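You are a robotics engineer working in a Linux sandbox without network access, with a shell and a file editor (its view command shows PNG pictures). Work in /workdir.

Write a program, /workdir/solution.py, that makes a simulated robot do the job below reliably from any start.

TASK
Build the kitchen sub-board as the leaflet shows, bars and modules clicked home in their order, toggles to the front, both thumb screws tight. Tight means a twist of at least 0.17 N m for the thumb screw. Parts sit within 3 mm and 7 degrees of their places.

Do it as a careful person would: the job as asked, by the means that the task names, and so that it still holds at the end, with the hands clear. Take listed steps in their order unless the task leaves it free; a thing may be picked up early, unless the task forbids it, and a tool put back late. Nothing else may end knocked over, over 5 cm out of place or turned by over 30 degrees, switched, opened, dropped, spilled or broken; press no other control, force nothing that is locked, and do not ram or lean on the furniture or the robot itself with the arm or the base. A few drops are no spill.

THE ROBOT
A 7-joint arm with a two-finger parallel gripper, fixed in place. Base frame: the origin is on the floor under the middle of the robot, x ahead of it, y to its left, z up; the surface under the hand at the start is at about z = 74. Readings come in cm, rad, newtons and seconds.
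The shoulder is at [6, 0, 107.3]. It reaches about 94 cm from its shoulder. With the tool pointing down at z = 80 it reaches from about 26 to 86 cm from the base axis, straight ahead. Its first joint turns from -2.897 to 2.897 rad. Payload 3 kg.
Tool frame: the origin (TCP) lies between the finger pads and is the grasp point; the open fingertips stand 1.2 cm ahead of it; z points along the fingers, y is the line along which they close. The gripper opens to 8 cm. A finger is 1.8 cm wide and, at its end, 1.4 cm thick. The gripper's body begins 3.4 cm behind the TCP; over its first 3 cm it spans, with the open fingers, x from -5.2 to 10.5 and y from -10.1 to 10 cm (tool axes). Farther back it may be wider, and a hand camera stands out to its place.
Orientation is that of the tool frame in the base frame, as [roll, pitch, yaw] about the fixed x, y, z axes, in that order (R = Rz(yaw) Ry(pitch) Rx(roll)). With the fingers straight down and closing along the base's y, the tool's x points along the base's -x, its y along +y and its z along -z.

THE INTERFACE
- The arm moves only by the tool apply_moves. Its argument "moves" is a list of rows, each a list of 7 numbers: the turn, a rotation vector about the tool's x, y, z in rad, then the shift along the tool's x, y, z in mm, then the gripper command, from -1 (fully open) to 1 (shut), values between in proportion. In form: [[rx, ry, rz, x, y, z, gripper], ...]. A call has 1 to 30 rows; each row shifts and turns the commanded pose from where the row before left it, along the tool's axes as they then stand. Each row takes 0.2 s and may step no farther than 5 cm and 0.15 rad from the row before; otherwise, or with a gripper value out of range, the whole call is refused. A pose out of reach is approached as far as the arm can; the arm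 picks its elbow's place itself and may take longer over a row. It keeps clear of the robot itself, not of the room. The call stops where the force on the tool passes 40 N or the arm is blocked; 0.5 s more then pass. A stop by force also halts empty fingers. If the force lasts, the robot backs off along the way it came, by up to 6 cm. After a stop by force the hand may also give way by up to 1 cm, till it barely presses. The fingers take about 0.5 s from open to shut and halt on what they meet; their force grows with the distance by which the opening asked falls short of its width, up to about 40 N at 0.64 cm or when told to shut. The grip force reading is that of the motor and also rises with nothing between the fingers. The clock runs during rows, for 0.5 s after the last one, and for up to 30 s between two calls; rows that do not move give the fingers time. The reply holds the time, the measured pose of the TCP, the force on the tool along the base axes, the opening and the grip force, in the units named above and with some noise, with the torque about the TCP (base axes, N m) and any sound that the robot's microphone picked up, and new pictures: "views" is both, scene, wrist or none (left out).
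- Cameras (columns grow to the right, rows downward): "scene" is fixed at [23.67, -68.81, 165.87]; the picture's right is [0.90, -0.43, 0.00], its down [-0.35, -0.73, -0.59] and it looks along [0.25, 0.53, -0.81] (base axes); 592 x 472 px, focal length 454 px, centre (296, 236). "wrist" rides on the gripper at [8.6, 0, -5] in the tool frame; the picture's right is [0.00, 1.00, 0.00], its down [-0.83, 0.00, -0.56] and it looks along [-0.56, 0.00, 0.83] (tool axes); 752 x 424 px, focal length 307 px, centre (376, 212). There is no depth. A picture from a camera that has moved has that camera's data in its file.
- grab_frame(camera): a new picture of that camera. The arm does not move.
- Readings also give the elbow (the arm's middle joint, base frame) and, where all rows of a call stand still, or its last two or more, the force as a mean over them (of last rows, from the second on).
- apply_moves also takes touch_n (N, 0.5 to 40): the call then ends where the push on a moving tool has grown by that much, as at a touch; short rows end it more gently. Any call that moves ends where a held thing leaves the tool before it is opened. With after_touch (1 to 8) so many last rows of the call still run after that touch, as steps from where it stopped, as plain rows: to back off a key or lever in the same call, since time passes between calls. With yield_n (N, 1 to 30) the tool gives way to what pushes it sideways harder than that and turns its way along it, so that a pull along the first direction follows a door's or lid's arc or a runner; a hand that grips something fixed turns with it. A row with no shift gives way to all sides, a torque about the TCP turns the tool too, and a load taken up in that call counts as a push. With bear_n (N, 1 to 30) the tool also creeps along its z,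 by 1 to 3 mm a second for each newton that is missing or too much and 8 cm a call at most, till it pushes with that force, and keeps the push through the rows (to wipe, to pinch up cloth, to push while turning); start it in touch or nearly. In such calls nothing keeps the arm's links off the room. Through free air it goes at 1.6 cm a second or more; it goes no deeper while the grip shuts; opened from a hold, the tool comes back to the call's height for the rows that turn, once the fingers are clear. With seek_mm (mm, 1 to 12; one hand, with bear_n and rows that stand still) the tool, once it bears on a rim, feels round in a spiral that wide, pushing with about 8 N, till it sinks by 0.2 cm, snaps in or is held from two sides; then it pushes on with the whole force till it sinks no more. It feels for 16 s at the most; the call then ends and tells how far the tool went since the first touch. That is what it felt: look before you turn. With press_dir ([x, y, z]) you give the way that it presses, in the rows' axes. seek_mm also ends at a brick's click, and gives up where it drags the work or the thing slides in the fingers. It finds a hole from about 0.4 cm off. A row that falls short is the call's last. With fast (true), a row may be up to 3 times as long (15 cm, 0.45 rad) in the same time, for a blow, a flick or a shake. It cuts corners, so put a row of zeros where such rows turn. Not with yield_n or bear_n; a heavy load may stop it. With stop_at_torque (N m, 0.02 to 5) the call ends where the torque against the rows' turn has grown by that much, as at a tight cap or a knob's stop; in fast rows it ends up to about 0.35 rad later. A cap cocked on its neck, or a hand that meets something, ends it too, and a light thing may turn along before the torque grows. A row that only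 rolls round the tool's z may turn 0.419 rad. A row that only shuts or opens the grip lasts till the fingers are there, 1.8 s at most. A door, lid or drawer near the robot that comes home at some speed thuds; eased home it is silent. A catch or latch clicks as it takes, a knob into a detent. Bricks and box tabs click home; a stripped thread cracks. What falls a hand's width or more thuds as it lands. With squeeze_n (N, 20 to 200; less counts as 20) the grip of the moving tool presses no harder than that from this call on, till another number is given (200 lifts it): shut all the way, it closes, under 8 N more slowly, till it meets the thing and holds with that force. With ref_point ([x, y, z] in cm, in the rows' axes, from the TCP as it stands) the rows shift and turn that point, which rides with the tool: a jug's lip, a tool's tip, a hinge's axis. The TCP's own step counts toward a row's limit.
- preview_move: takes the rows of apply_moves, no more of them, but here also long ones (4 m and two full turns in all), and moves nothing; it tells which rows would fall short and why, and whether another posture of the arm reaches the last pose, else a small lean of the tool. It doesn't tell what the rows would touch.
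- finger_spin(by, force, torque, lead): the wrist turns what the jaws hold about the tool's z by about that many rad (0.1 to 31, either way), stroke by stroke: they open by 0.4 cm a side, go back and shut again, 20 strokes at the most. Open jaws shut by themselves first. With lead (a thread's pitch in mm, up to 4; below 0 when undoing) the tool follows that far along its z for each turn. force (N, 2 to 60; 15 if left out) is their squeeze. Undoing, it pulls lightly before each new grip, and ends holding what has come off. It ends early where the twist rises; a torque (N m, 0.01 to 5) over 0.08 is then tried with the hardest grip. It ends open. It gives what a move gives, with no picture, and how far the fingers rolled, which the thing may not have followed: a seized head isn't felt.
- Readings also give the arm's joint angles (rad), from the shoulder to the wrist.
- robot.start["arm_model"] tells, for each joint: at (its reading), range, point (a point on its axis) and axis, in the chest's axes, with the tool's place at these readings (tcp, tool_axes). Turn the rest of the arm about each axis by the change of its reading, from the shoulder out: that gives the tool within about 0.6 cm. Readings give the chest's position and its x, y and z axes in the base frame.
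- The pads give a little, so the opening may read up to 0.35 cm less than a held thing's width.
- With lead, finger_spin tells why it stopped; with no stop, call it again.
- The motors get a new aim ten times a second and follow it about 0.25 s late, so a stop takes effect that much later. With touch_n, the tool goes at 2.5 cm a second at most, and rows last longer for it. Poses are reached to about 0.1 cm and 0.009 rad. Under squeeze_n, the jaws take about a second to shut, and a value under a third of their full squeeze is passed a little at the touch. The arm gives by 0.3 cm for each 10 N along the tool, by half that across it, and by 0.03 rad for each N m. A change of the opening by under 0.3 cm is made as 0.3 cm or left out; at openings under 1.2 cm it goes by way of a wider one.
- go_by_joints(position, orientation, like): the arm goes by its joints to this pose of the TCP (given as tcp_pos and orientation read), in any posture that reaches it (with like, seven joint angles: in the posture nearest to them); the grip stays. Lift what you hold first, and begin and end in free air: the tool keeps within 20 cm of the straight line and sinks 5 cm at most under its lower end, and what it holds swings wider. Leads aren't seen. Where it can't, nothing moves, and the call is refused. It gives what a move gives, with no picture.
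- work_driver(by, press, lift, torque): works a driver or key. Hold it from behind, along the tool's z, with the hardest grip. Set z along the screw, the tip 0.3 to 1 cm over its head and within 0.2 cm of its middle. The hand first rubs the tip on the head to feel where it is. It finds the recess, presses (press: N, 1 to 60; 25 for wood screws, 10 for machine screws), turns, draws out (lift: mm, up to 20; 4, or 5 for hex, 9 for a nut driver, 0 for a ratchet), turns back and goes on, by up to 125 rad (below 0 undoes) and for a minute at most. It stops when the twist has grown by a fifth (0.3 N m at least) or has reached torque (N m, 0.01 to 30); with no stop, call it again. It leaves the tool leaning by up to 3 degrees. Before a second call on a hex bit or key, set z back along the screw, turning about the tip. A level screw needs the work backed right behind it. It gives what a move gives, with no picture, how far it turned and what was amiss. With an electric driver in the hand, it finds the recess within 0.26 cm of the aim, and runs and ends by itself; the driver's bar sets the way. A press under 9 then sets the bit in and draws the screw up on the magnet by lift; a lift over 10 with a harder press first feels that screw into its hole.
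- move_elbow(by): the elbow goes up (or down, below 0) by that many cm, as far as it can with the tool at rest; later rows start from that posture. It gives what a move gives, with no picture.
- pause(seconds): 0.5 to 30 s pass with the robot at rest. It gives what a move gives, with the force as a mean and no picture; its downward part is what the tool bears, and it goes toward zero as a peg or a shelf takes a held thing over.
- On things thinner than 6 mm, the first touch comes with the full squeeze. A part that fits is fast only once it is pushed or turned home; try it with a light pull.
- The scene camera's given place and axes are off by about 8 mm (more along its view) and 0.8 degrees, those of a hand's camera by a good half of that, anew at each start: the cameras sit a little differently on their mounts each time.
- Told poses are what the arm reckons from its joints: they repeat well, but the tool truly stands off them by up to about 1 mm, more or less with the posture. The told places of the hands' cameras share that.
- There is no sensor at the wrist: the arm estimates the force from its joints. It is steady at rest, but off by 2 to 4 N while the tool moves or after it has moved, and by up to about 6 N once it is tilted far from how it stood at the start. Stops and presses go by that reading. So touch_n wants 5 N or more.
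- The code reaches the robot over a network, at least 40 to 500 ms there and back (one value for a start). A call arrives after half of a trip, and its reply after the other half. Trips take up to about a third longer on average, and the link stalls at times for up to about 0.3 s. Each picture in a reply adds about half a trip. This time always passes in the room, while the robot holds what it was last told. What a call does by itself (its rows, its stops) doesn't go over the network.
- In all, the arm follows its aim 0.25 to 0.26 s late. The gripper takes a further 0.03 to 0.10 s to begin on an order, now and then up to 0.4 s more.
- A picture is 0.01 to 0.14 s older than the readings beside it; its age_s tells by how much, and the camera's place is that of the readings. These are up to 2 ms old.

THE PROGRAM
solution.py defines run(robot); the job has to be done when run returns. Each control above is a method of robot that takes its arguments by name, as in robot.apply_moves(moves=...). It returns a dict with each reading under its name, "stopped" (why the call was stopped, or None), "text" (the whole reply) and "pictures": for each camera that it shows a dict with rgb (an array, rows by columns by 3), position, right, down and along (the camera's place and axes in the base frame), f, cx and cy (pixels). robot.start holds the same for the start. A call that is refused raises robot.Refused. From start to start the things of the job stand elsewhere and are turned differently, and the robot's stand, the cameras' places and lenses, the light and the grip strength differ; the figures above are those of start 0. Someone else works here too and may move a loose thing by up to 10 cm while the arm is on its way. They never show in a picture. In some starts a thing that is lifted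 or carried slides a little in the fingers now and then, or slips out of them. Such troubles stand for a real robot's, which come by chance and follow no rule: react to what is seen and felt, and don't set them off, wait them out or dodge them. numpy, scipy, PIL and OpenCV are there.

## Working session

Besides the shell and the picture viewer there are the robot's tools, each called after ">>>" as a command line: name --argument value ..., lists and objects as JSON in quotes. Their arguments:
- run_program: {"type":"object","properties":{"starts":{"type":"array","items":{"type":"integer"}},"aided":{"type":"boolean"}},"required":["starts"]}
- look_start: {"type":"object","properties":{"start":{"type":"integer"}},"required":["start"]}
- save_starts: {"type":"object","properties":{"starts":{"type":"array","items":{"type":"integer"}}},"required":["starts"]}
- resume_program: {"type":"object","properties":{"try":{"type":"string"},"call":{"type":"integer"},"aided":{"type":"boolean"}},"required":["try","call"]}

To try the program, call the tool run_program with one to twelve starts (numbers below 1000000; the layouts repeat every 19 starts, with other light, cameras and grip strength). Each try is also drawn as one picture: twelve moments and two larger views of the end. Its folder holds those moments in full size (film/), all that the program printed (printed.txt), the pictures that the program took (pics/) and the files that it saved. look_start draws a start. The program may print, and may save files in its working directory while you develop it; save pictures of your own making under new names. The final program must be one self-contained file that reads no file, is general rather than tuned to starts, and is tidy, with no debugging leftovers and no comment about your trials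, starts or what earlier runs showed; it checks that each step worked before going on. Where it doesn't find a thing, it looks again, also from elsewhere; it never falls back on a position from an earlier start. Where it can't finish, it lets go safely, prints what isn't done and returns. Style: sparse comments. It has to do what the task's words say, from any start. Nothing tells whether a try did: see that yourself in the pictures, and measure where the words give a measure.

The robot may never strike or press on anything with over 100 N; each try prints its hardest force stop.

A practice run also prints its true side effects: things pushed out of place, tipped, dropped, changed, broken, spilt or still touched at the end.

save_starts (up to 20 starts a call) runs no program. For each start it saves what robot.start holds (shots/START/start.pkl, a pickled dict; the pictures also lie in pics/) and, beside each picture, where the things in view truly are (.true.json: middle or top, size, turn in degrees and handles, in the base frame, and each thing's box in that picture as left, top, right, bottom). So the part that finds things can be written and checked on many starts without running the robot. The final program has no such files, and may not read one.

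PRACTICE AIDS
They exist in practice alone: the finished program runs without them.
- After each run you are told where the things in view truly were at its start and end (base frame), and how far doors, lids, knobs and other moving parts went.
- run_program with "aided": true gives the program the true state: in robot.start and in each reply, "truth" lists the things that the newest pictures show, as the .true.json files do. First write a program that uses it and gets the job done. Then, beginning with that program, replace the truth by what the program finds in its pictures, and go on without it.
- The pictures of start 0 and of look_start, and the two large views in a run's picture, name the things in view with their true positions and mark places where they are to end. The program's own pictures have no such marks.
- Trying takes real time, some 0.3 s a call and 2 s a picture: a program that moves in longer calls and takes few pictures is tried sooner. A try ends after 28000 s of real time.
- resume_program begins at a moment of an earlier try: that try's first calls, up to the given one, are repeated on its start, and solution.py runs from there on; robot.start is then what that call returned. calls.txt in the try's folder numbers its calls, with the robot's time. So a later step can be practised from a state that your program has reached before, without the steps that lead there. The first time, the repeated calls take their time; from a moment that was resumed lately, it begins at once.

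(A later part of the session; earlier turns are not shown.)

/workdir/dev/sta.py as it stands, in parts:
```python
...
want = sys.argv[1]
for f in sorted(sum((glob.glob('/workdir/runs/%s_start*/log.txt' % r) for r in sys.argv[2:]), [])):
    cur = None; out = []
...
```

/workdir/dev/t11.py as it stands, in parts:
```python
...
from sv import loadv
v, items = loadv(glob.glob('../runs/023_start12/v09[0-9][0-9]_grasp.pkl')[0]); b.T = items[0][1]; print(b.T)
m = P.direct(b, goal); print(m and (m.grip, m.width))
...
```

>>> run_program --starts '[39,40,42,43,44]'

```text
start 39: the program ran to its end; ended at 1855 s after 703 calls; force stops 1, the hardest at 40 N; side effects: none; picture: runs/027_start39/film.png
truly, at the start (base frame, cm): cable grommet middle [34.0, 24.3, 75.2], turned -37.0 degrees; cable grommet middle [47.7, 6.6, 75.2], turned 110.0 degrees; cable grommet middle [29.5, 27.2, 75.2], turned -1.0 degrees; cable grommet middle [61.0, -0.3, 75.2], turned -163.0 degrees; board cover middle [76.4, 17.0, 75.9], turned 50.0 degrees; ten amp breaker middle [38.0, 63.7, 77.7], turned -76.0 degrees; twenty amp breaker middle [26.3, 62.3, 77.7], turned -53.0 degrees; sixteen amp breaker middle [35.0, 68.9, 77.7], turned -52.0 degrees; thirty-two amp breaker middle [28.6, 75.9, 77.7], turned -64.0 degrees; blank module middle [18.1, 75.7, 77.3], turned -68.0 degrees; sixteen amp breaker middle [12.3, 80.0, 77.7], turned -37.0 degrees; twenty amp breaker middle [17.2, 47.0, 77.7], turned -40.0 degrees; main switch module middle [17.0, 54.1, 77.7], turned -44.0 degrees; safety switch module middle [13.8, 61.7, 75.8], turned -41.0 degrees; surge arrester carrier middle [-3.4, 64.3, 74.9], turned 124.0 degrees; surge cartridge middle [27.8, 34.3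, 74.9], turned 45.0 degrees
truly, at the end (base frame, cm): cable grommet middle [39.5, 31.7, 76.9], turned -45.0 degrees; cable grommet middle [31.7, 39.5, 76.9], turned -46.0 degrees; board cover middle [41.4, 41.5, 80.1], turned 135.0 degrees; ten amp breaker middle [47.1, 35.6, 79.6], turned -45.0 degrees; twenty amp breaker middle [44.5, 38.2, 79.6], turned -45.0 degrees; sixteen amp breaker middle [43.3, 39.5, 79.6], turned -45.0 degrees; thirty-two amp breaker middle [40.7, 42.0, 79.6], turned -45.0 degrees; blank module middle [48.4, 34.4, 79.2], turned -45.0 degrees; sixteen amp breaker middle [45.8, 36.9, 79.6], turned -45.0 degrees; twenty amp breaker middle [42.0, 40.7, 79.6], turned -45.0 degrees; main switch module middle [35.0, 47.7, 79.6], turned -45.0 degrees; safety switch module middle [37.5, 45.2, 79.6], turned -45.0 degrees; surge cartridge middle [39.5, 43.3, 80.7], turned -45.0 degrees; thumb screw middle [54.2, 37.3, 80.8], turned -98.0 degrees; thumb screw middle [28.5, 45.5, 80.8], turned 13.0 degrees; leaflet middle [65.3, 65.7, 87.3], turned -38.0 degrees
The sub-board is built.
703 real 1051s cpu 105s 432 MB

start 40: the program ran to its end; ended at 1844 s after 712 calls; force stops 0; side effects: none; picture: runs/027_start40/film.png
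truly, at the start (base frame, cm): cable grommet middle [70.4, 12.6, 75.2], turned -171.0 degrees; cable grommet middle [75.1, 0.0, 75.2], turned 165.0 degrees; cable grommet middle [33.8, 33.5, 75.2], turned 17.0 degrees; cable grommet middle [63.3, 48.0, 75.2], turned -13.0 degrees; board cover middle [82.4, 28.1, 75.9], turned 45.0 degrees; ten amp breaker middle [41.1, 59.9, 77.7], turned -44.0 degrees; twenty amp breaker middle [36.4, 62.4, 77.7], turned -46.0 degrees; sixteen amp breaker middle [34.2, 66.2, 77.7], turned -56.0 degrees; thirty-two amp breaker middle [32.7, 72.8, 77.7], turned -26.0 degrees; blank module middle [26.5, 77.1, 77.3], turned -45.0 degrees; sixteen amp breaker middle [20.2, 76.3, 77.7], turned -37.0 degrees; twenty amp breaker middle [32.9, 52.2, 77.7], turned -37.0 degrees; main switch module middle [21.0, 57.0, 77.7], turned -45.0 degrees; safety switch module middle [18.1, 64.8, 77.7], turned -64.0 degrees; surge arrester carrier middle [8.7, 74.9, 74.9], turned 99.0 degrees; surge cartridge middle [25.9, 45.3, 74.9], turned -165.0 degrees
truly, at the end (base frame, cm): cable grommet middle [38.8, 39.5, 76.9], turned -45.0 degrees; cable grommet middle [46.6, 31.7, 76.9], turned 136.0 degrees; board cover middle [48.4, 41.4, 80.1], turned 135.0 degrees; ten amp breaker middle [54.2, 35.6, 79.6], turned -45.0 degrees; twenty amp breaker middle [51.6, 38.2, 79.6], turned -45.0 degrees; sixteen amp breaker middle [50.3, 39.5, 79.6], turned -45.0 degrees; thirty-two amp breaker middle [47.8, 42.0, 79.6], turned -45.0 degrees; blank module middle [55.4, 34.4, 79.2], turned -45.0 degrees; sixteen amp breaker middle [52.9, 36.9, 79.6], turned -45.0 degrees; twenty amp breaker middle [49.1, 40.7, 79.6], turned -45.0 degrees; main switch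 module middle [42.1, 47.7, 79.6], turned -45.0 degrees; safety switch module middle [44.6, 45.2, 79.6], turned -45.0 degrees; surge cartridge middle [46.6, 43.2, 80.7], turned -45.0 degrees; thumb screw middle [61.3, 37.3, 80.8], turned 167.0 degrees; thumb screw middle [35.6, 45.5, 80.8], turned 161.0 degrees; leaflet middle [66.6, 72.0, 87.3], turned -59.0 degrees
The sub-board is built.
712 real 1060s cpu 104s 436 MB

start 42: the program ran to its end; ended at 2290 s after 872 calls; force stops 0; side effects: none; picture: runs/027_start42/film.png
truly, at the start (base frame, cm): cable grommet middle [65.9, 5.1, 75.2], turned 81.0 degrees; cable grommet middle [51.6, 9.8, 75.2], turned -173.0 degrees; cable grommet middle [37.5, 31.3, 75.2], turned -96.0 degrees; cable grommet middle [72.6, 2.9, 75.2], turned 133.0 degrees; board cover middle [79.7, 16.6, 75.9], turned 136.0 degrees; ten amp breaker middle [40.1, 58.4, 77.7], turned -52.0 degrees; twenty amp breaker middle [35.7, 62.6, 77.7], turned -38.0 degrees; sixteen amp breaker middle [32.8, 66.5, 77.7], turned -36.0 degrees; thirty-two amp breaker middle [27.9, 69.5, 77.7], turned -35.0 degrees; blank module middle [29.2, 79.9, 77.3], turned -32.0 degrees; sixteen amp breaker middle [14.8, 77.8, 77.7], turned -77.0 degrees; twenty amp breaker middle [29.3, 50.6, 77.7], turned -47.0 degrees; main switch module middle [27.9, 56.2, 77.7], turned -40.0 degrees; safety switch module middle [18.5, 60.9, 77.7], turned -53.0 degrees; surge arrester carrier middle [25.6, 41.2, 74.9], turned 38.0 degrees; surge cartridge middle [45.8, 72.0, 74.9], turned -29.0 degrees
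truly, at the end (base frame, cm): cable grommet middle [46.6, 31.8, 76.9], turned 135.0 degrees; cable grommet middle [38.8, 39.5, 76.9], turned -45.0 degrees; board cover middle [48.4, 41.4, 80.1], turned 135.0 degrees; ten amp breaker middle [54.2, 35.6, 79.6], turned -44.0 degrees; twenty amp breaker middle [51.6, 38.2, 79.6], turned -45.0 degrees; sixteen amp breaker middle [50.3, 39.5, 79.6], turned -45.0 degrees; thirty-two amp breaker middle [47.8, 42.0, 79.6], turned -45.0 degrees; blank module middle [55.4, 34.4, 79.2], turned -45.0 degrees; sixteen amp breaker middle [52.9, 36.9, 79.6], turned -45.0 degrees; twenty amp breaker middle [49.1, 40.7, 79.6], turned -45.0 degrees; main switch module middle [42.1, 47.7, 79.6], turned -45.0 degrees; safety switch module middle [44.6, 45.2, 79.6], turned -45.0 degrees; surge cartridge middle [46.6, 43.2, 80.7], turned 135.0 degrees; thumb screw middle [61.3, 37.3, 80.8], turned 81.0 degrees; thumb screw middle [35.6, 45.5, 80.8], turned -91.0 degrees; leaflet middle [74.3, 62.5, 87.3], turned -40.0 degrees
The sub-board is built.
872 real 1213s cpu 119s 435 MB

start 43: the program ran to its end; ended at 1811 s after 706 calls; force stops 1, the hardest at 40 N; side effects: none; picture: runs/027_start43/film.png
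truly, at the start (base frame, cm): cable grommet middle [49.8, -0.7, 75.2], turned 17.0 degrees; cable grommet middle [30.8, 26.1, 75.2], turned 159.0 degrees; cable grommet middle [30.9, 16.1, 75.2], turned -116.0 degrees; cable grommet middle [49.9, 25.2, 75.2], turned -129.0 degrees; board cover middle [72.1, 24.2, 75.9], turned 148.0 degrees; ten amp breaker middle [26.7, 61.7, 77.7], turned -54.0 degrees; twenty amp breaker middle [18.4, 59.7, 77.7], turned -42.0 degrees; sixteen amp breaker middle [9.6, 61.9, 77.7], turned -13.0 degrees; thirty-two amp breaker middle [24.4, 69.3, 77.7], turned -61.0 degrees; blank module middle [13.9, 74.4, 74.9], turned -60.0 degrees; sixteen amp breaker middle [6.8, 81.8, 77.7], turned -54.0 degrees; twenty amp breaker middle [16.2, 50.8, 77.7], turned -46.0 degrees; main switch module middle [11.4, 39.9, 77.7], turned -44.0 degrees; safety switch module middle [6.0, 44.9, 77.7], turned -53.0 degrees; surge arrester carrier middle [-10.5, 69.0, 74.9], turned -21.0 degrees; surge cartridge middle [19.9, 30.7, 74.9], turned -3.0 degrees
truly, at the end (base frame, cm): cable grommet middle [24.6, 39.5, 76.9], turned -45.0 degrees; cable grommet middle [32.4, 31.7, 76.9], turned -45.0 degrees; board cover middle [34.4, 41.3, 80.1], turned 135.0 degrees; ten amp breaker middle [40.0, 35.6, 79.6], turned -45.0 degrees; twenty amp breaker middle [37.5, 38.2, 79.6], turned -45.0 degrees; sixteen amp breaker middle [36.2, 39.5, 79.6], turned -45.0 degrees; thirty-two amp breaker middle [33.7, 42.0, 79.6], turned -45.0 degrees; blank module middle [41.3, 34.4, 79.2], turned -45.0 degrees; sixteen amp breaker middle [38.7, 36.9, 79.6], turned -45.0 degrees; twenty amp breaker middle [34.9, 40.7, 79.6], turned -45.0 degrees; main switch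 module middle [27.9, 47.7, 79.6], turned -45.0 degrees; safety switch module middle [30.5, 45.2, 79.6], turned -45.0 degrees; surge cartridge middle [32.4, 43.3, 80.7], turned -44.0 degrees; thumb screw middle [47.2, 37.3, 80.8], turned -139.0 degrees; thumb screw middle [21.4, 45.5, 80.8], turned 37.0 degrees; leaflet middle [51.4, 71.6, 87.3], turned -46.0 degrees
The sub-board is built.
706 real 1011s cpu 108s 433 MB

start 44: the program ran to its end; ended at 1619 s after 650 calls; force stops 1, the hardest at 40 N; side effects: none; picture: runs/027_start44/film.png
truly, at the start (base frame, cm): cable grommet middle [35.7, 21.5, 75.2], turned -160.0 degrees; cable grommet middle [66.0, 7.2, 75.2], turned 62.0 degrees; cable grommet middle [58.0, 1.1, 75.2], turned 70.0 degrees; cable grommet middle [62.7, -3.6, 75.2], turned -117.0 degrees; board cover middle [75.5, 22.7, 75.9], turned -60.0 degrees; ten amp breaker middle [35.8, 53.9, 77.7], turned -45.0 degrees; twenty amp breaker middle [33.6, 59.5, 77.7], turned -60.0 degrees; sixteen amp breaker middle [30.5, 64.7, 77.7], turned -44.0 degrees; thirty-two amp breaker middle [32.1, 75.3, 77.7], turned -50.0 degrees; blank module middle [24.1, 67.0, 77.3], turned -50.0 degrees; sixteen amp breaker middle [14.6, 72.7, 77.7], turned -77.0 degrees; twenty amp breaker middle [26.9, 48.1, 77.7], turned -45.0 degrees; main switch module middle [23.0, 55.6, 77.7], turned -49.0 degrees; safety switch module middle [17.7, 58.8, 77.7], turned -53.0 degrees; surge arrester carrier middle [24.6, 35.8, 74.9], turned -112.0 degrees; surge cartridge middle [16.7, 44.4, 74.9], turned -179.0 degrees
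truly, at the end (base frame, cm): cable grommet middle [35.3, 36.0, 76.9], turned -45.0 degrees; cable grommet middle [43.0, 28.2, 76.9], turned -45.0 degrees; board cover middle [44.9, 37.9, 80.1], turned 135.0 degrees; ten amp breaker middle [50.6, 32.1, 79.6], turned -45.0 degrees; twenty amp breaker middle [48.1, 34.6, 79.6], turned -45.0 degrees; sixteen amp breaker middle [46.8, 35.9, 79.6], turned -45.0 degrees; thirty-two amp breaker middle [44.3, 38.5, 79.6], turned -45.0 degrees; blank module middle [51.9, 30.8, 79.2], turned -45.0 degrees; sixteen amp breaker middle [49.4, 33.4, 79.6], turned -45.0 degrees; twenty amp breaker middle [45.5, 37.2, 79.6], turned -45.0 degrees; main switch module middle [38.5, 44.2, 79.6], turned -45.0 degrees; safety switch module middle [41.1, 41.6, 79.6], turned -45.0 degrees; surge cartridge middle [43.0, 39.7, 80.7], turned 135.0 degrees; thumb screw middle [57.8, 33.7, 80.8], turned 58.0 degrees; thumb screw middle [32.0, 41.9, 80.8], turned 144.0 degrees; leaflet middle [59.0, 61.9, 87.3], turned -39.0 degrees
The sub-board is built.
650 real 950s cpu 102s 447 MB
```

```bash
cd /workdir/dev; cat > lg2.sh <<'E'
#!/bin/bash
for d in /workdir/runs/$1_start*; do echo "--- $d"; grep -E 'TROUBLE|doubt|add |blocked|caught|Error|heard (thud|cr)|rough|drag|forearm' $d/log.txt | grep -v 'screw block' | sed -E 's/ +/ /g; s/\[ /[/g; s/ \]/]/g' | cut -c1-${2:-150}; done
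E
chmod +x lg2.sh; ./lg2.sh 027; grep -H elbow ../runs/027*/log.txt | sed -E 's/ +/ /g; s/\[ /[/g; s/..\/runs\///; s/\/log.txt//' | cut -c1-170; grep -h -E 'short' ../runs/027*/log.txt | grep True; cat sta.py
```

```text
--- /workdir/runs/027_start39
177 TROUBLE the neutral bar does not come with the fingers [59.35 19.56 77.] t=428
189 add neutral bar 0.58 [63.19 24.69 75.18] [0. 0. 1.]
--- /workdir/runs/027_start40
157 TROUBLE the grommet does not go in [57.82 43.2 80.19] t=402
--- /workdir/runs/027_start42
134 heard thud
134 TROUBLE it slipped out of the fingers [66.65 29.13 86.63] t=330
146 add grommet 0.62 [75.73 32.71 75.23] [0. 0. 1.]
180 TROUBLE the neutral bar does not come with the fingers [57.32 11.47 75.71] t=443
193 add neutral bar 0.74 [51.47 9.48 74.69] [0. 1. -0.]
202 TROUBLE it slipped out of the fingers [51.41 9.5 77.79] t=501
215 add neutral bar 0.73 [50.77 8.49 74.69] [0. 1. -0.]
439 heard thud
439 TROUBLE it slipped out of the fingers [59.73 23.03 87.19] t=1031
451 add surge cartridge 0.70 [58.41 18.4 74.84] [-1. 0. -0.]
700 heard thud
700 TROUBLE it slipped out of the fingers [37.75 55.84 90.55] t=1550
713 add blank module 0.80 [34.95 59.41 74.87] [-1. 0. -0.]
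--- /workdir/runs/027_start43
281 heard thud
281 TROUBLE it slipped out of the fingers [-11.01 69.49 89.24] t=652
294 add surge carrier 0.76 [-9.57 63.8 74.87] [1. 0. 0.]
--- /workdir/runs/027_start44
395 TROUBLE it slipped out of the fingers [27.24 47.78 81.85] t=825
407 add 20 A breaker 0.77 [27.03 48.12 77.69] [-0. -0. 1.]
027_start39:130 elbow [1.87 0.94 -1.07 1.84 0.99 1.01 1.16] [1.13 0.54 -0.2 1.91 0.15 0.7 1.63] [4.82, 28.8, 122.69] [17.29, 20.3, 130.19] 130.34
027_start39:267 elbow [0.53 0.64 0.82 2.16 0.11 0.32 -1.33] [1.02 0.47 0.36 2.11 0.76 0.45 -1.78] [23.2, 17.09, 129.2] [14.6, 19.69, 131.91] 132.14
027_start39:587 elbow [1.84 0.87 -0.53 1.33 0.35 0.98 0.92] [1.5 0.79 -0.05 1.34 -0.09 0.95 1.14] [2.3, 28.9, 122.21] [8.41, 28.2, 123.59] 123.60
027_start40:75 elbow [1.09 1.02 -0.6 1.19 0.58 1.09 -0.93] [0.9 0.94 -0.29 1.21 0.28 1.03 -0.8 ] [24.29, 24.91, 117.91] [26.62, 22.2, 119.4] 119.88
027_start40:131 elbow [1.26 0.78 -0.67 1.67 0.57 0.9 1.15] [0.8 0.65 -0.12 1.7 0.08 0.8 1.43] [19.0, 24.01, 125.2] [24.6, 17.68, 127.5] 127.58
027_start40:266 elbow [0.61 0.59 0.72 2.04 -0.59 0.73 -0.65] [0.88 0.5 0.43 2.05 -0.33 0.66 -0.81] [21.6, 17.61, 130.0] [17.08, 18.89, 131.51] 132.11
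027_start40:344 elbow [0.81 0.83 0.79 1.7 0.27 0.92 -1.87] [1.16 0.68 0.37 1.67 0.65 1.03 -2.09] [20.51, 23.89, 124.29] [13.69, 24.9, 126.99] 127.39
027_start42:317 elbow [0.69 0.55 0.52 2. -0.42 0.7 -0.97] [0.84 0.51 0.36 2. -0.28 0.68 -1.06] [20.9, 17.49, 130.51] [18.6, 18.5, 131.11] 131.52
027_start43:265 elbow [1.37 0.99 0.64 1.19 -0.5 1.24 -2.45] [1.58 0.9 0.29 1.2 -0.19 1.18 -2.58] [7.09, 30.5, 119.02] [3.3, 29.71, 120.62] 121.06
027_start44:362 elbow [1.01 1.18 0.49 0.82 -0.47 1.22 -0.88] [1.07 1.15 0.33 0.84 -0.32 1.2 -0.93] [19.77, 29.09, 112.49] [18.9, 29.4, 113.09] 113.55
027_start44:529 elbow [0.81 0.89 0.67 1.32 -0.47 1.21 -2.34] [1.03 0.8 0.33 1.33 -0.18 1.15 -2.48] [22.0, 24.29, 122.1] [18.09, 25.48, 123.79] 124.24
import sys, re, glob, pickle, numpy as np
def vec(s): return np.array(re.search(r'\[([^\]]*)\]', s).group(1).split(), float)
want = sys.argv[1]
for f in sorted(sum((glob.glob('/workdir/runs/%s_start*/log.txt' % r) for r in sys.argv[2:]), [])):
    cur = None; out = []
    def flush():
        if cur and out and re.search(want, cur): print(f.split('/')[3][4:], cur, sign, ' '.join(out))
    for l in open(f):
        w = l.split()
        if len(w) < 3: continue
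        if w[1] == '==':
            flush(); out = []; sign = ''
            cur = None if 'final' not in l else '%s %s z%.1f x%.1f' % (w[0], w[2], vec(l)[2], vec(l)[0])
        elif cur and w[1] in ('touch', 'seek', 'press', 'tip'):
            v = vec(l); out.append('%s(%.1f %.1f %.1f)' % (w[1][:2], *v))
        elif cur and w[1] == 'case':
            d = pickle.load(open(f[:-7] + 'v%04d_hand.pkl' % int(w[0]), 'rb')); sign = '+' if d['tool'][:3, 0] @ d['items'][1][1][:3, 0] > 0 else '-'
        elif cur and w[1] == 'after': out.append('after %s %s' % (w[2], np.round(vec(l), 1)))
        elif cur and w[1] == 'TROUBLE' and out: out.append('TROUBLE')
    flush()
```

>>> run_program --starts '[45,47,48,50,53]'

```text
start 45: the program ran to its end; ended at 1845 s after 721 calls; force stops 0; side effects: none; picture: runs/028_start45/film.png
truly, at the start (base frame, cm): cable grommet middle [27.3, 26.0, 75.2], turned -145.0 degrees; cable grommet middle [50.2, 1.0, 75.2], turned 107.0 degrees; cable grommet middle [32.5, 17.6, 75.2], turned -157.0 degrees; cable grommet middle [59.0, -3.0, 75.2], turned 173.0 degrees; board cover middle [72.6, 11.0, 75.9], turned 139.0 degrees; ten amp breaker middle [29.3, 56.6, 77.7], turned -66.0 degrees; twenty amp breaker middle [40.6, 59.0, 77.7], turned -47.0 degrees; sixteen amp breaker middle [20.8, 60.7, 77.7], turned -37.0 degrees; thirty-two amp breaker middle [36.1, 66.5, 77.7], turned -30.0 degrees; blank module middle [19.3, 70.5, 74.9], turned -119.0 degrees; sixteen amp breaker middle [4.6, 67.3, 77.7], turned -22.0 degrees; twenty amp breaker middle [19.1, 47.0, 77.7], turned -37.0 degrees; main switch module middle [14.2, 52.5, 77.7], turned -65.0 degrees; safety switch module middle [9.5, 60.6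, 77.7], turned -73.0 degrees; surge arrester carrier middle [16.2, 35.7, 74.9], turned -165.0 degrees; surge cartridge middle [8.4, 44.3, 74.9], turned -105.0 degrees
truly, at the end (base frame, cm): cable grommet middle [28.2, 36.0, 76.9], turned -45.0 degrees; cable grommet middle [36.0, 28.2, 76.9], turned 135.0 degrees; board cover middle [37.8, 37.9, 80.1], turned -45.0 degrees; ten amp breaker middle [43.6, 32.1, 79.6], turned -45.0 degrees; twenty amp breaker middle [41.0, 34.6, 79.6], turned -45.0 degrees; sixteen amp breaker middle [39.7, 35.9, 79.6], turned -45.0 degrees; thirty-two amp breaker middle [37.2, 38.5, 79.6], turned -45.0 degrees; blank module middle [44.8, 30.8, 79.2], turned -45.0 degrees; sixteen amp breaker middle [42.3, 33.4, 79.6], turned -45.0 degrees; twenty amp breaker middle [38.5, 37.2, 79.6], turned -45.0 degrees; main switch module middle [31.5, 44.2, 79.6], turned -45.0 degrees; safety switch module middle [34.0, 41.6, 79.6], turned -45.0 degrees; surge cartridge middle [35.9, 39.7, 80.7], turned 135.0 degrees; thumb screw middle [50.7, 33.7, 80.8], turned 118.0 degrees; thumb screw middle [25.0, 41.9, 80.8], turned -71.0 degrees; leaflet middle [70.6, 51.0, 87.3], turned -30.0 degrees
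The sub-board is built.
721 real 1052s cpu 112s 436 MB

start 47: the program ran to its end; ended at 2434 s after 963 calls; force stops 0; side effects: none; picture: runs/028_start47/film.png
truly, at the start (base frame, cm): cable grommet middle [40.4, 29.0, 75.2], turned -139.0 degrees; cable grommet middle [55.3, 14.3, 75.2], turned 125.0 degrees; cable grommet middle [62.1, 13.9, 75.2], turned -78.0 degrees; cable grommet middle [65.1, 35.4, 75.2], turned 50.0 degrees; board cover middle [82.3, 28.0, 75.9], turned -38.0 degrees; ten amp breaker middle [44.0, 65.0, 77.7], turned -37.0 degrees; twenty amp breaker middle [39.5, 66.7, 77.7], turned -49.0 degrees; sixteen amp breaker middle [37.6, 70.4, 77.7], turned -40.0 degrees; thirty-two amp breaker middle [33.3, 73.9, 77.7], turned -48.0 degrees; blank module middle [31.7, 79.6, 77.3], turned -41.0 degrees; sixteen amp breaker middle [29.2, 83.9, 77.7], turned -32.0 degrees; twenty amp breaker middle [35.5, 54.4, 77.7], turned -51.0 degrees; main switch module middle [31.6, 60.5, 77.7], turned -48.0 degrees; safety switch module middle [22.7, 66.5, 77.7], turned -16.0 degrees; surge arrester carrier middle [31.4, 43.5, 74.9], turned -111.0 degrees; surge cartridge middle [12.8, 80.5, 74.9], turned 32.0 degrees
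truly, at the end (base frame, cm): cable grommet middle [42.3, 43.0, 76.9], turned 135.0 degrees; cable grommet middle [50.1, 35.3, 76.9], turned -45.0 degrees; board cover middle [52.0, 44.9, 80.1], turned -45.0 degrees; ten amp breaker middle [57.7, 39.2, 79.6], turned -45.0 degrees; twenty amp breaker middle [55.1, 41.7, 79.6], turned -45.0 degrees; sixteen amp breaker middle [53.9, 43.0, 79.6], turned -45.0 degrees; thirty-two amp breaker middle [51.3, 45.5, 79.6], turned -45.0 degrees; blank module middle [59.0, 37.9, 79.2], turned -45.0 degrees; sixteen amp breaker middle [56.4, 40.5, 79.6], turned -45.0 degrees; twenty amp breaker middle [52.6, 44.3, 79.6], turned -45.0 degrees; main switch module middle [45.6, 51.3, 79.6], turned -45.0 degrees; safety switch module middle [48.1, 48.7, 79.6], turned -45.0 degrees; surge cartridge middle [50.1, 46.8, 80.7], turned -45.0 degrees; thumb screw middle [64.8, 40.8, 80.8], turned 106.0 degrees; thumb screw middle [39.1, 49.0, 80.8], turned 128.0 degrees; leaflet middle [62.7, 70.6, 87.3], turned -49.0 degrees
The sub-board is built.
963 real 1269s cpu 124s 445 MB

start 48: the program ran to its end; ended at 2097 s after 876 calls; force stops 0; side effects: none; picture: runs/028_start48/film.png
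truly, at the start (base frame, cm): cable grommet middle [54.9, 7.1, 75.2], turned 89.0 degrees; cable grommet middle [61.0, 10.1, 75.2], turned 16.0 degrees; cable grommet middle [37.7, 17.2, 75.2], turned -91.0 degrees; cable grommet middle [61.9, -5.0, 75.2], turned 129.0 degrees; board cover middle [66.5, 25.3, 75.9], turned -47.0 degrees; ten amp breaker middle [35.7, 61.8, 77.7], turned -61.0 degrees; twenty amp breaker middle [28.0, 62.8, 77.7], turned -58.0 degrees; sixteen amp breaker middle [18.0, 55.3, 77.7], turned -70.0 degrees; thirty-two amp breaker middle [32.9, 74.8, 77.7], turned -68.0 degrees; blank module middle [23.5, 82.9, 74.9], turned 79.0 degrees; sixteen amp breaker middle [15.6, 74.8, 77.7], turned -18.0 degrees; twenty amp breaker middle [27.0, 53.3, 77.7], turned -46.0 degrees; main switch module middle [18.6, 41.2, 77.7], turned -79.0 degrees; safety switch module middle [10.0, 64.2, 77.7], turned -32.0 degrees; surge arrester carrier middle [-3.8, 61.2, 74.9], turned 33.0 degrees; surge cartridge middle [3.8, 70.3, 74.9], turned 90.0 degrees
truly, at the end (base frame, cm): cable grommet middle [39.5, 31.7, 76.9], turned -45.0 degrees; cable grommet middle [31.7, 39.5, 76.9], turned -45.0 degrees; board cover middle [41.4, 41.4, 80.1], turned -45.0 degrees; ten amp breaker middle [47.1, 35.6, 79.6], turned -45.0 degrees; twenty amp breaker middle [44.5, 38.2, 79.6], turned -45.0 degrees; sixteen amp breaker middle [43.3, 39.5, 79.6], turned -45.0 degrees; thirty-two amp breaker middle [40.7, 42.0, 79.6], turned -45.0 degrees; blank module middle [48.4, 34.4, 79.2], turned -45.0 degrees; sixteen amp breaker middle [45.8, 36.9, 79.6], turned -45.0 degrees; twenty amp breaker middle [42.0, 40.7, 79.6], turned -45.0 degrees; main switch module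 middle [35.0, 47.7, 79.6], turned -45.0 degrees; safety switch module middle [37.5, 45.2, 79.6], turned -45.0 degrees; surge cartridge middle [39.5, 43.3, 80.7], turned -45.0 degrees; thumb screw middle [54.2, 37.3, 80.8], turned -34.0 degrees; thumb screw middle [28.5, 45.5, 80.8], turned 151.0 degrees; leaflet middle [67.8, 60.3, 87.3], turned -60.0 degrees
The sub-board is built.
876 real 1130s cpu 119s 437 MB

start 50: the program ran to its end; ended at 2646 s after 1063 calls; force stops 0; side effects: none; picture: runs/028_start50/film.png
truly, at the start (base frame, cm): cable grommet middle [57.6, 16.7, 75.2], turned -167.0 degrees; cable grommet middle [60.0, 24.3, 75.2], turned -37.0 degrees; cable grommet middle [65.6, 16.6, 75.2], turned -2.0 degrees; cable grommet middle [78.5, 13.9, 75.2], turned -2.0 degrees; board cover middle [84.5, 38.9, 75.9], turned -59.0 degrees; ten amp breaker middle [40.2, 66.2, 77.7], turned -55.0 degrees; twenty amp breaker middle [36.1, 71.9, 77.7], turned -55.0 degrees; sixteen amp breaker middle [36.4, 78.6, 77.7], turned -45.0 degrees; thirty-two amp breaker middle [32.0, 81.4, 77.7], turned -38.0 degrees; blank module middle [25.6, 80.8, 77.3], turned -46.0 degrees; sixteen amp breaker middle [21.7, 83.5, 77.7], turned -58.0 degrees; twenty amp breaker middle [32.1, 42.4, 77.7], turned -17.0 degrees; main switch module middle [26.6, 47.3, 77.7], turned -39.0 degrees; safety switch module middle [18.5, 72.0, 77.7], turned -6.0 degrees; surge arrester carrier middle [7.6, 83.3, 74.9], turned 18.0 degrees; surge cartridge middle [18.5, 52.5, 74.9], turned 72.0 degrees
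truly, at the end (base frame, cm): cable grommet middle [46.6, 38.8, 76.9], turned -45.0 degrees; cable grommet middle [38.8, 46.6, 76.9], turned 135.0 degrees; board cover middle [48.4, 48.5, 80.1], turned -45.0 degrees; ten amp breaker middle [54.2, 42.7, 79.6], turned -45.0 degrees; twenty amp breaker middle [51.6, 45.3, 79.6], turned -45.0 degrees; sixteen amp breaker middle [50.3, 46.5, 79.6], turned -45.0 degrees; thirty-two amp breaker middle [47.8, 49.1, 79.6], turned -45.0 degrees; blank module middle [55.4, 41.4, 79.2], turned -45.0 degrees; sixteen amp breaker middle [52.9, 44.0, 79.6], turned -45.0 degrees; twenty amp breaker middle [49.1, 47.8, 79.6], turned -45.0 degrees; main switch module middle [42.1, 54.8, 79.6], turned -45.0 degrees; safety switch module middle [44.6, 52.3, 79.6], turned -45.0 degrees; surge cartridge middle [46.5, 50.4, 80.7], turned -46.0 degrees; thumb screw middle [61.3, 44.3, 80.8], turned -29.0 degrees; thumb screw middle [35.6, 52.5, 80.8], turned -43.0 degrees; leaflet middle [63.6, 74.3, 87.3], turned -43.0 degrees
The sub-board is built.
1063 real 1422s cpu 194s 719 MB

start 53: the program ran to its end; ended at 2131 s after 714 calls; force stops 0; side effects: none; picture: runs/028_start53/film.png
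truly, at the start (base frame, cm): cable grommet middle [42.3, 25.0, 75.2], turned -97.0 degrees; cable grommet middle [51.0, 15.5, 75.2], turned -108.0 degrees; cable grommet middle [60.6, 5.8, 75.2], turned 12.0 degrees; cable grommet middle [67.6, 1.9, 75.2], turned -55.0 degrees; board cover middle [76.9, 16.3, 75.9], turned 128.0 degrees; ten amp breaker middle [53.7, 58.8, 77.7], turned -25.0 degrees; twenty amp breaker middle [30.2, 53.6, 77.7], turned -51.0 degrees; sixteen amp breaker middle [49.0, 65.2, 77.7], turned -55.0 degrees; thirty-two amp breaker middle [43.4, 65.3, 77.7], turned -46.0 degrees; blank module middle [20.9, 73.5, 74.9], turned 71.0 degrees; sixteen amp breaker middle [35.2, 64.2, 77.7], turned -60.0 degrees; twenty amp breaker middle [38.9, 54.5, 77.7], turned -43.0 degrees; main switch module middle [28.6, 39.5, 77.7], turned -48.0 degrees; safety switch module middle [24.8, 57.2, 77.7], turned -38.0 degrees; surge arrester carrier middle [15.6, 61.4, 74.9], turned -135.0 degrees; surge cartridge middle [28.8, 67.2, 74.9], turned -44.0 degrees
truly, at the end (base frame, cm): cable grommet middle [42.3, 36.0, 76.9], turned -45.0 degrees; cable grommet middle [50.1, 28.2, 76.9], turned -45.0 degrees; board cover middle [52.0, 37.9, 80.1], turned 135.0 degrees; ten amp breaker middle [57.7, 32.1, 79.6], turned -45.0 degrees; twenty amp breaker middle [55.2, 34.6, 79.6], turned -45.0 degrees; sixteen amp breaker middle [53.9, 35.9, 79.6], turned -45.0 degrees; thirty-two amp breaker middle [51.4, 38.5, 79.6], turned -45.0 degrees; blank module middle [59.0, 30.8, 79.2], turned -45.0 degrees; sixteen amp breaker middle [56.4, 33.4, 79.6], turned -45.0 degrees; twenty amp breaker middle [52.6, 37.2, 79.6], turned -45.0 degrees; main switch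 module middle [45.6, 44.2, 79.6], turned -45.0 degrees; safety switch module middle [48.2, 41.6, 79.6], turned -45.0 degrees; surge cartridge middle [50.1, 39.7, 80.7], turned -45.0 degrees; thumb screw middle [39.1, 41.9, 80.8], turned 125.0 degrees; thumb screw middle [64.8, 33.7, 80.8], turned 48.0 degrees; leaflet middle [75.2, 63.3, 87.3], turned -41.0 degrees
The sub-board is built.
714 real 1065s cpu 94s 432 MB
```

```bash
cd /workdir/dev
./lg2.sh 028; python sta.py 'grommet' 026 027 028 | cut -c1-200
```

```text
--- /workdir/runs/028_start45
378 add surge cartridge 0.63 [-13.08 65.82 74.84] [1. -0. -0.]
--- /workdir/runs/028_start47
328 heard thud
328 TROUBLE it slipped out of the fingers [63.01 13.06 86.82] t=761
340 add surge carrier 0.80 [65.11 12.56 76.2] [0. 0. 1.]
384 TROUBLE it slipped out of the fingers [10.64 75.73 89.39] t=895
396 add surge cartridge 0.79 [25.04 75.38 74.84] [1. 0. -0.]
444 heard thud
444 TROUBLE it slipped out of the fingers [34.95 60.87 87.58] t=1031
456 doubt blank module 0.32 0.60
456 add surge cartridge 0.72 [27.33 50.93 74.84] [1. -0. -0.]
456 add blank module 0.72 [32.56 80.23 77.3] [-0. -0. 1.]
467 heard thud
467 TROUBLE it slipped out of the fingers [24. 56.37 86.33] t=1091
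479 add surge cartridge 0.65 [25.67 53.73 74.84] [1. 0. -0.]
671 heard thud
671 TROUBLE it slipped out of the fingers [9.42 77.5 90.5] t=1490
683 add 16 A breaker 0.74 [13.79 76.85 77.69] [0. -0. 1.]
716 TROUBLE it slipped out of the fingers [44.41 64.72 90.62] t=1582
729 add 10 A breaker 0.74 [44.12 65.16 77.69] [-0. -0. 1.]
789 blocked [0.05 -0.02 6.89] [-0.3 -0.2 1.2] stopped in row 4: the force on the tool changed by as much a
789 TROUBLE something is in the way [59.65 37.29 89.93] t=1739
811 TROUBLE the blank module is not where it was [24.47 72.19 86.] t=1794
823 add blank module 0.80 [25.91 75.54 74.87] [-1. -0. -0.]
--- /workdir/runs/028_start48
320 heard thud
320 TROUBLE it slipped out of the fingers [-4.91 67.51 87.96] t=697
332 add surge cartridge 0.76 [-6.34 68.81 76.24] [-0. 1. 0.]
390 TROUBLE it slipped out of the fingers [33.15 74.23 81.79] t=830
402 add 32 A breaker 0.72 [33.34 74.53 77.68] [0. 0. 1.]
410 TROUBLE it slipped out of the fingers [33.41 74.31 94.6] t=873
421 add 32 A breaker 0.71 [33.03 74.34 77.68] [0. 0. 1.]
528 TROUBLE it slipped out of the fingers [16.1 74.69 90.61] t=1081
541 doubt blank module 0.00 0.60
541 add 16 A breaker 0.69 [21.26 77.49 74.87] [-1. 0. 0.]
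541 add blank module 0.79 [25.73 85.15 74.87] [1. 0. 0.]
593 blocked [0.07 -0.02 1.13] [-0.5 1.3 0.3] stopped in row 16: the force on the tool changed by as much 
593 TROUBLE something is in the way [46.51 36.26 84.15] t=1216
611 add 16 A breaker 0.77 [14.23 65.97 77.69] [0. 0. 1.]
679 == blank module rough [1.19 3.24 1.86] 5.10 [34.38] [25.73 85.19 74.87] t=1398
711 add blank module 0.74 [19.41 64.32 74.87] [1. -0. -0.]
783 TROUBLE it slipped out of the fingers [70.57 29.01 91.99] t=1633
795 add cover 0.70 [69.36 26.22 75.93] [0. 0. 1.]
--- /workdir/runs/028_start50
229 TROUBLE it slipped out of the fingers [55.88 40.06 88.23] t=552
241 add earth bar 0.81 [52.44 43.47 77.32] [-0.12 -0.99 0.02]
359 TROUBLE the surge carrier is not where it was [6.36 69.88 88.49] t=826
372 add surge carrier 0.72 [7.64 83.31 74.87] [1. 0. -0.]
478 TROUBLE the thumb screw has been moved [15.71 64.67 85.95] t=1096
498 TROUBLE it slipped out of the fingers [16.53 64.46 78.93] t=1135
511 doubt thumb screw 0.33 0.59
511 add surge cartridge 0.74 [16.1 64.49 75.79] [0. -0. 1.]
511 add thumb screw 0.34 [29.88 58.36 76.1] [0. -0. 1.]
598 heard thud
598 TROUBLE it slipped out of the fingers [13.06 64.24 93.7] t=1371
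609 add 32 A breaker 0.76 [15.19 60.97 74.87] [-1. -0. -0.]
809 blocked [0.05 0.01 6.9] [-0.8 -0.7 -1.7] stopped in row 4: the force on the tool changed by as much a
809 TROUBLE something is in the way [54.81 42.12 89.94] t=1754
827 add 10 A breaker 0.79 [12.92 63.43 74.87] [-1. -0. -0.]
937 == drag cover [84.55 38.87 75.88] [80.95 38.85 77.83] [-3. 0. 0.]
945 dragged [-2.9 0.03 0.13] [4. 1.5 6.1] 
958 add cover 0.69 [81.99 38.86 75.93] [0. 0. 1.]
1007 == thumb screw rough [1.19 0.96 2.18] 2.40 [0.] [25.48 58.81 74.9] t=2359
1035 add thumb screw 0.61 [15.92 64.12 75.22] [1. -0. 0.]
--- /workdir/runs/028_start53
678 add thumb screw 0.65 [22.8 57. 75.22] [1. -0. 0.]
start33 41 grommet z1.7 x-0.2 + to(-0.2 0.2 -0.3) pr(-0.2 0.5 -0.4) after 0.68 [-0.5  0.1 -0.6]
start33 62 grommet z1.7 x0.0 - to(-0.1 0.1 0.5) pr(-0.1 0.2 0.3) after 0.71 [ 0.2  0.2 -0.5]
start33 89 grommet z1.7 x-0.2 + to(0.1 0.5 21.1) se(-0.7 0.1 0.4) pr(-1.0 0.5 -0.1) after 0.67 [-0.7  0.3  0. ]
start33 114 grommet z1.7 x0.0 - to(-0.3 -0.2 -0.3) pr(-0.2 0.4 -0.4) after 0.75 [ 0.3  0.3 -1.1]
start35 41 grommet z1.7 x0.0 - to(-0.2 0.3 23.3) se(-0.1 -0.3 0.4) pr(-0.1 0.2 0.2) after 0.74 [ 0.4  0.2 -0.1]
start35 68 grommet z1.7 x0.0 - to(-0.7 -0.1 20.7) se(0.1 -0.3 -0.7) pr(0.1 0.2 -0.8) after 0.74 [ 0.4  0.  -0.5]
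start35 95 grommet z1.7 x0.0 - to(-0.3 -0.1 21.3) se(-0.0 -0.4 0.3) pr(-0.0 0.3 0.2) after 0.67 [ 0.5  0.  -0.7]
start35 117 grommet z1.7 x0.0 + to(-0.1 0.1 -0.3) pr(-0.0 0.2 -0.3) after 0.65 [ 0.1 -0.2 -0.4]
start36 41 grommet z1.9 x0.0 - to(-0.1 0.3 23.1) se(-0.9 0.1 1.9) pr(-0.9 0.6 1.8) after 0.71 [-0.6 -0.2 -1.4]
start36 70 grommet z1.7 x0.0 + to(-0.3 -0.2 20.7) se(-1.1 -0.1 -0.4) pr(-1.0 0.4 -0.5) after 0.81 [-0.8 -0.1 -0.6]
start36 114 grommet z1.7 x0.0 + to(-0.4 0.2 21.3) se(-1.5 -0.7 0.4) pr(-1.5 0.1 0.2) after 0.66 [-0.5 -0.3  0.3]
start36 192 grommet z1.7 x0.0 + to(-0.4 0.2 24.8) se(-0.8 0.0 3.8) pr(-0.7 0.6 3.6) ti(0.3 -0.3 4.4) TROUBLE
start36 279 grommet z1.7 x0.0 - to(-0.7 -0.5 20.3) se(0.8 -0.4 -0.3) pr(0.9 0.2 -0.5) after 0.65 [ 0.1 -0.4  0.8]
start37 41 grommet z1.7 x-0.2 + to(-0.3 -0.5 21.1) se(0.6 -0.2 -0.3) pr(0.6 0.5 -0.4) after 0.79 [-0.8 -0.1 -1.5]
start37 62 grommet z1.7 x0.0 - to(0.3 0.2 22.2) se(-1.6 -0.2 1.0) pr(-1.6 0.4 0.8) after 0.75 [ 0.1 -0.2 -0.2]
start37 88 grommet z1.7 x0.0 - to(0.5 0.2 -0.9) pr(0.4 0.3 -1.0) after 0.62 [-0.  -0.7  0.1]
start37 113 grommet z1.7 x0.0 + to(0.3 -0.1 -0.5) pr(0.3 0.3 -0.7) after 0.69 [-0.6  0.  -0.7]
start46 41 grommet z1.7 x0.0 - to(-0.2 0.3 20.7) se(1.0 -0.5 -0.4) pr(0.9 0.1 -0.6) after 0.65 [0.4 0.1 0.6]
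start46 93 grommet z1.7 x0.0 + to(-0.3 0.0 21.2) se(0.4 -0.2 0.2) pr(0.4 0.3 -0.0) after 0.75 [-0.8  0.4 -1.4]
start46 114 grommet z1.7 x0.0 + to(-0.5 -0.4 21.2) se(0.5 -0.3 0.1) pr(0.5 0.4 -0.1) after 0.63 [ 0.1  0.3 -0.3]
start46 137 grommet z1.7 x0.0 - to(0.3 0.3 0.3) pr(0.3 0.3 0.2) after 0.64 [ 0.2  0.1 -0.1]
start39 41 grommet z1.7 x0.2 + to(-0.6 -0.0 -0.3) pr(-0.6 0.1 -0.5) after 0.78 [-1.2 -0.1 -1. ]
start39 68 grommet z1.7 x0.0 + to(0.5 0.5 20.6) se(0.8 -0.3 20.7) to(0.1 -0.2 20.8) se(2.1 0.6 20.7) to(-0.2 0.1 -0.6) pr(-0.2 0.3 -0.7) after 0.65 [-0.9  0.3 -1.1]
start39 102 grommet z1.7 x0.0 - to(-0.1 0.1 -0.6) pr(-0.1 0.5 -0.7) after 0.69 [ 0.6  0.1 -0.1]
start39 129 grommet z1.7 x0.0 + to(0.2 -0.4 21.1) se(1.4 0.4 20.9) to(0.0 -0.1 20.6) se(1.1 0.4 20.4) to(-0.2 0.2 -0.4) pr(-0.2 0.4 -0.6) after 0.70 [-0.4  0.1 -0.8]
start40 41 grommet z1.7 x0.2 + to(-0.8 -0.5 21.2) se(0.6 -0.5 0.1) pr(0.8 0.2 -0.0) after 0.52 [-0.1 -0.3 -0.3]
start40 72 grommet z1.9 x0.0 + to(0.3 -0.0 -0.4) pr(0.4 0.3 -0.6) after 0.83 [ 0.2 -0.6 -0.4]
start40 98 grommet z1.7 x0.0 - to(-0.0 0.2 -0.1) pr(-0.0 0.4 -0.2) after 0.73 [ 0.4  0.3 -0.7]
start40 120 grommet z1.7 x0.0 - to(-0.0 0.0 19.7) se(0.5 -0.4 18.4) to(-0.1 0.4 18.4) se(-4.5 0.2 18.4) to(0.0 0.5 18.7) se(-2.6 -0.4 17.9) TROUBLE
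start40 177 grommet z1.7 x0.0 - to(-0.3 0.4 20.1) se(0.6 0.1 -1.1) pr(0.6 0.5 -1.2) after 0.70 [ 0.5  0.2 -0.3]
start42 41 grommet z1.7 x0.0 + to(0.0 0.0 21.3) se(0.0 -0.8 20.5) to(0.1 0.6 20.9) se(-1.1 -0.1 -0.3) pr(-1.1 0.6 -0.1) after 0.77 [-1.3  0.3 -1. ]
start42 72 grommet z1.7 x0.2 + to(-0.2 0.1 -0.1) pr(-0.1 0.3 -0.2) after 0.76 [-0.9  0.2 -1.1]
start42 95 grommet z1.7 x0.0 + to(0.2 0.1 20.8) se(-0.1 0.3 -0.0) pr(-0.2 0.5 -0.2) after 0.66 [-0.4  0.2 -0.2]
start42 146 grommet z1.9 x0.0 + to(0.3 0.6 0.1) pr(0.3 1.1 -0.0) after 0.89 [ 0.3  0.4 -0.6]
start43 41 grommet z1.7 x-0.2 + to(0.2 0.2 21.3) se(-1.0 -0.3 0.5) pr(-1.1 0.2 0.4) after 0.72 [-0.7 -0.4 -0.6]
start43 63 grommet z1.7 x0.0 + to(0.3 0.2 22.1) se(-0.4 -0.3 0.9) pr(-0.4 0.2 0.8) after 0.72 [-1.  -0.1 -1.1]
start43 86 grommet z1.7 x-0.2 + to(-0.2 0.2 21.2) se(-1.1 -0.3 0.4) pr(-1.5 0.5 -0.1) after 0.71 [-1.2  0.  -0.8]
start43 128 grommet z1.7 x0.0 - to(-0.1 -0.5 20.7) se(0.5 -0.2 -0.1) pr(0.5 0.4 -0.2) after 0.77 [ 0.8 -0.1 -0.8]
start44 41 grommet z1.7 x-0.5 - to(0.1 -0.0 0.6) pr(0.1 0.7 0.5) after 0.73 [-0.1  0.1 -0.1]
start44 65 grommet z1.7 x0.0 - to(0.2 0.1 -0.4) pr(0.2 0.7 -0.5) after 0.72 [ 0.5  0.3 -0.5]
start44 89 grommet z1.7 x0.0 + to(0.2 -0.4 20.4) se(-1.1 -0.3 -0.8) pr(-1.3 0.2 -0.7) after 0.70 [-0.8  0.  -0. ]
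start44 111 grommet z1.7 x0.0 + to(-0.1 0.4 20.4) se(0.6 -0.3 20.4) to(-0.6 0.2 -0.5) pr(-0.6 0.3 -0.7) after 0.59 [-0.1  0.2 -0.2]
start45 41 grommet z1.7 x-0.5 + to(-0.9 0.2 -0.2) pr(-0.8 0.7 -0.5) after 0.71 [-0.7 -0.  -0.4]
start45 63 grommet z1.9 x0.5 - to(-0.3 0.0 -0.0) pr(-0.2 0.4 -0.1) after 0.67 [0.2 0.6 0.1]
start45 89 grommet z1.7 x0.0 + to(0.1 0.3 -0.6) pr(-0.0 0.2 -0.6) after 0.59 [ 0.3 -0.4  0.4]
start45 115 grommet z1.7 x0.0 - to(0.0 -0.1 20.6) se(1.2 -0.2 -0.7) pr(1.2 0.4 -0.8) after 0.72 [ 0.4  0.5 -0.9]
start47 41 grommet z1.7 x0.2 - to(0.7 0.4 20.8) se(0.4 -0.2 0.3) pr(0.4 0.3 0.1) after 0.69 [0.3 0.  0.1]
start47 61 grommet z1.9 x0.0 - to(-0.2 -0.4 -0.2) pr(-0.1 0.4 -0.3) after 0.89 [-0.1 -0.1  0.3]
start47 86 grommet z1.7 x0.0 - to(-0.1 0.1 -0.1) pr(-0.1 0.7 -0.1) after 0.64 [0.2 0.2 0. ]
start47 109 grommet z2.3 x0.0 - to(0.3 0.3 0.2) pr(0.3 0.4 0.1) after 0.70 [0.4 0.2 0.5]
start48 41 grommet z1.7 x-0.2 + to(0.3 0.2 -0.4) pr(0.1 0.4 -0.7) after 0.75 [-0.8  0.3 -1. ]
start48 61 grommet z1.7 x0.0 + to(0.6 0.1 20.8) se(0.5 0.1 20.7) to(-0.5 0.0 -0.1) pr(-0.5 0.4 -0.3) after 0.72 [-0.8  0.3 -1. ]
start48 99 grommet z1.7 x0.0 - to(-0.1 0.0 -0.1) pr(-0.2 0.4 -0.2) after 0.72 [ 0.1 -0.3  0.4]
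start48 124 grommet z1.7 x0.0 - to(0.2 -0.2 20.8) se(1.4 -0.6 -0.3) pr(1.4 0.2 -0.4) after 0.62 [ 0.6 -0.7  0.8]
start50 41 grommet z2.5 x0.0 + to(0.1 -0.2 0.2) pr(0.1 0.1 0.1) after 0.72 [-0.5 -0.6 -0.3]
start50 68 grommet z1.7 x0.0 - to(0.1 0.4 -0.1) pr(0.1 0.6 -0.2) after 0.66 [ 0.2  0.3 -0.2]
start50 93 grommet z1.7 x0.0 - to(-0.0 0.0 -0.7) pr(-0.0 0.3 -0.8) after 0.72 [ 0.5  0.2 -0.4]
start50 121 grommet z1.7 x0.0 - to(-0.8 -0.0 19.9) se(0.1 -0.3 -1.0) pr(0.1 0.5 -1.1) after 0.63 [ 0.3 -0.   0.6]
start53 41 grommet z1.7 x0.0 + to(-0.5 0.4 0.2) pr(-0.5 0.4 0.2) after 0.66 [-0.7  0.3 -0.3]
start53 64 grommet z2.3 x0.0 + to(-0.0 -0.0 21.3) se(0.0 -0.5 0.5) pr(0.1 0.2 0.4) after 0.77 [-0.7  0.  -0.7]
start53 89 grommet z1.9 x-0.9 - to(-0.6 0.2 20.5) se(-0.1 -0.0 -0.6) pr(-0.0 0.6 -0.7) after 0.74 [ 0.5 -0.   0.4]
start53 116 grommet z1.7 x0.0 - to(0.1 -0.2 0.1) pr(0.1 0.2 -0.0) after 0.69 [ 0.5 -0.1  0. ]
```

```bash
cd /workdir/dev; export OMP_NUM_THREADS=1 OPENBLAS_NUM_THREADS=1; awk '$1>=775 && $1<=826' ../runs/028_start47/log.txt | cut -c1-150; echo; awk '$1>=795 && $1<=830' ../runs/028_start50/log.txt | cut -c1-150; echo;  awk '$1>=580 && $1<=612' ../runs/028_start48/log.txt | cut -c1-150; ls ../runs/028_start47/v07[89]* ../runs/028_start50/v08[01]* ../runs/028_start48/v0{59,60}*
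```

```text
775   relook 0.77/0.60 [-0.41  0.28  0.  ] 0.31
779   second 0.64 [-0.15 -0.2   0.49] 0.05
780   width 4.45 24.30 off [-0.11 -0.59 -0.45] [0.09 0.17 0.15]
783   short [-0.33 -0.28  0.14] [ 0.   -0.01  0.  ] [ 0.36  0.54  0.27  1.77 -0.18  0.86 -1.64] [1.22] False
785   in hand 0.15 0.15 [-0.21 -0.02  0.09] [ 0.01 -1.26  0.  ]
789   blocked [ 0.05 -0.02  6.89] [-0.3 -0.2  1.2] stopped in row 4: the force on the tool changed by as much a
789 TROUBLE something is in the way [59.65 37.29 89.93] t=1739
792   in hand 0.00 0.00 [-0.02 -0.   -0.02] [-0.   -0.05  0.  ]
796   down [-0.38  0.75 -2.21] [-0.8 -1.4  2.7] False [24.77 72.89 74.  ] [0. 0. 1.]
809 == blank module final [0.51 0.   5.78] 4.48 [0.] [24.77 72.89 77.3 ] t=1786
811   relook 0.10/0.60 [1.18 0.57 0.  ] 0.80
811 TROUBLE the blank module is not where it was [24.47 72.19 86.  ] t=1794
823 add blank module 0.80 [25.91 75.54 74.87] [-1. -0. -0.]
826   relook 0.78/0.60 [ 0.73 -0.48  0.  ] 0.09
826   facing 0.21 [ 0.92 -0.4  -0.   -0.4  -0.92 -0.  ]
826 == blank module aside [-1.01  0.    6.06] 4.48 [30.] [25.98 75.5  74.87] t=1835

796   short [ 0.01 -0.01  0.84] [-0. -0.  0.] [ 0.89  0.89  0.27  1.32 -0.26  0.97 -0.97] [0.82] False
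798   relook 0.78/0.60 [-0.24  0.29 -0.  ] 0.39
801   second 0.69 [ 0.02  0.1  -0.19] 0.09
802   width 4.49 24.30 off [0.28 0.14 0.06] [ 0.03  0.07 -0.22]
806   in hand 0.11 0.11 [-0.07 -0.02  0.05] [ 0.01 -1.54 -0.  ]
809   blocked [0.05 0.01 6.9 ] [-0.8 -0.7 -1.7] stopped in row 4: the force on the tool changed by as much a
809 TROUBLE something is in the way [54.81 42.12 89.94] t=1754
812   in hand 0.04 0.04 [-0.37  0.07  0.09] [-0.01 -1.88 -0.01]
814   down [ 0.81  0.27 15.98] [ 1.7  0.8 -0.1] True [12.79 64.56 74.  ] [0. 0. 1.]
827 add 10 A breaker 0.79 [12.92 63.43 74.87] [-1. -0. -0.]

581   relook 0.76/0.60 [-0.16 -0.06 -0.  ] 0.34
585   second 0.72 [0.   0.09 0.02] 0.06
586   width 4.48 23.00 off [-0.08 -0.36 -0.17] [ 0.09  0.11 -0.12]
590   in hand 0.09 0.09 [0.12 0.   0.01] [-0.    0.16 -0.  ]
593   blocked [ 0.07 -0.02  1.13] [-0.5  1.3  0.3] stopped in row 16: the force on the tool changed by as much 
593 TROUBLE something is in the way [46.51 36.26 84.15] t=1216
596   in hand 0.05 0.05 [ 0.06  0.08 -0.07] [-0.02  0.89 -0.01]
598   down [ 0.47  1.59 15.42] [1.4 1.8 0.6] True [14.18 65.98 74.  ] [0. 0. 1.]
611 add 16 A breaker 0.77 [14.23 65.97 77.69] [0. 0. 1.]
../runs/028_start47/v0785_hand.pkl
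../runs/028_start47/v0792_hand.pkl
../runs/028_start48/v0590_hand.pkl
../runs/028_start48/v0596_hand.pkl
../runs/028_start50/v0801_grasp.pkl
../runs/028_start50/v0806_hand.pkl
../runs/028_start50/v0812_hand.pklls: cannot access '../runs/028_start48/v060*': No such file or directory
```

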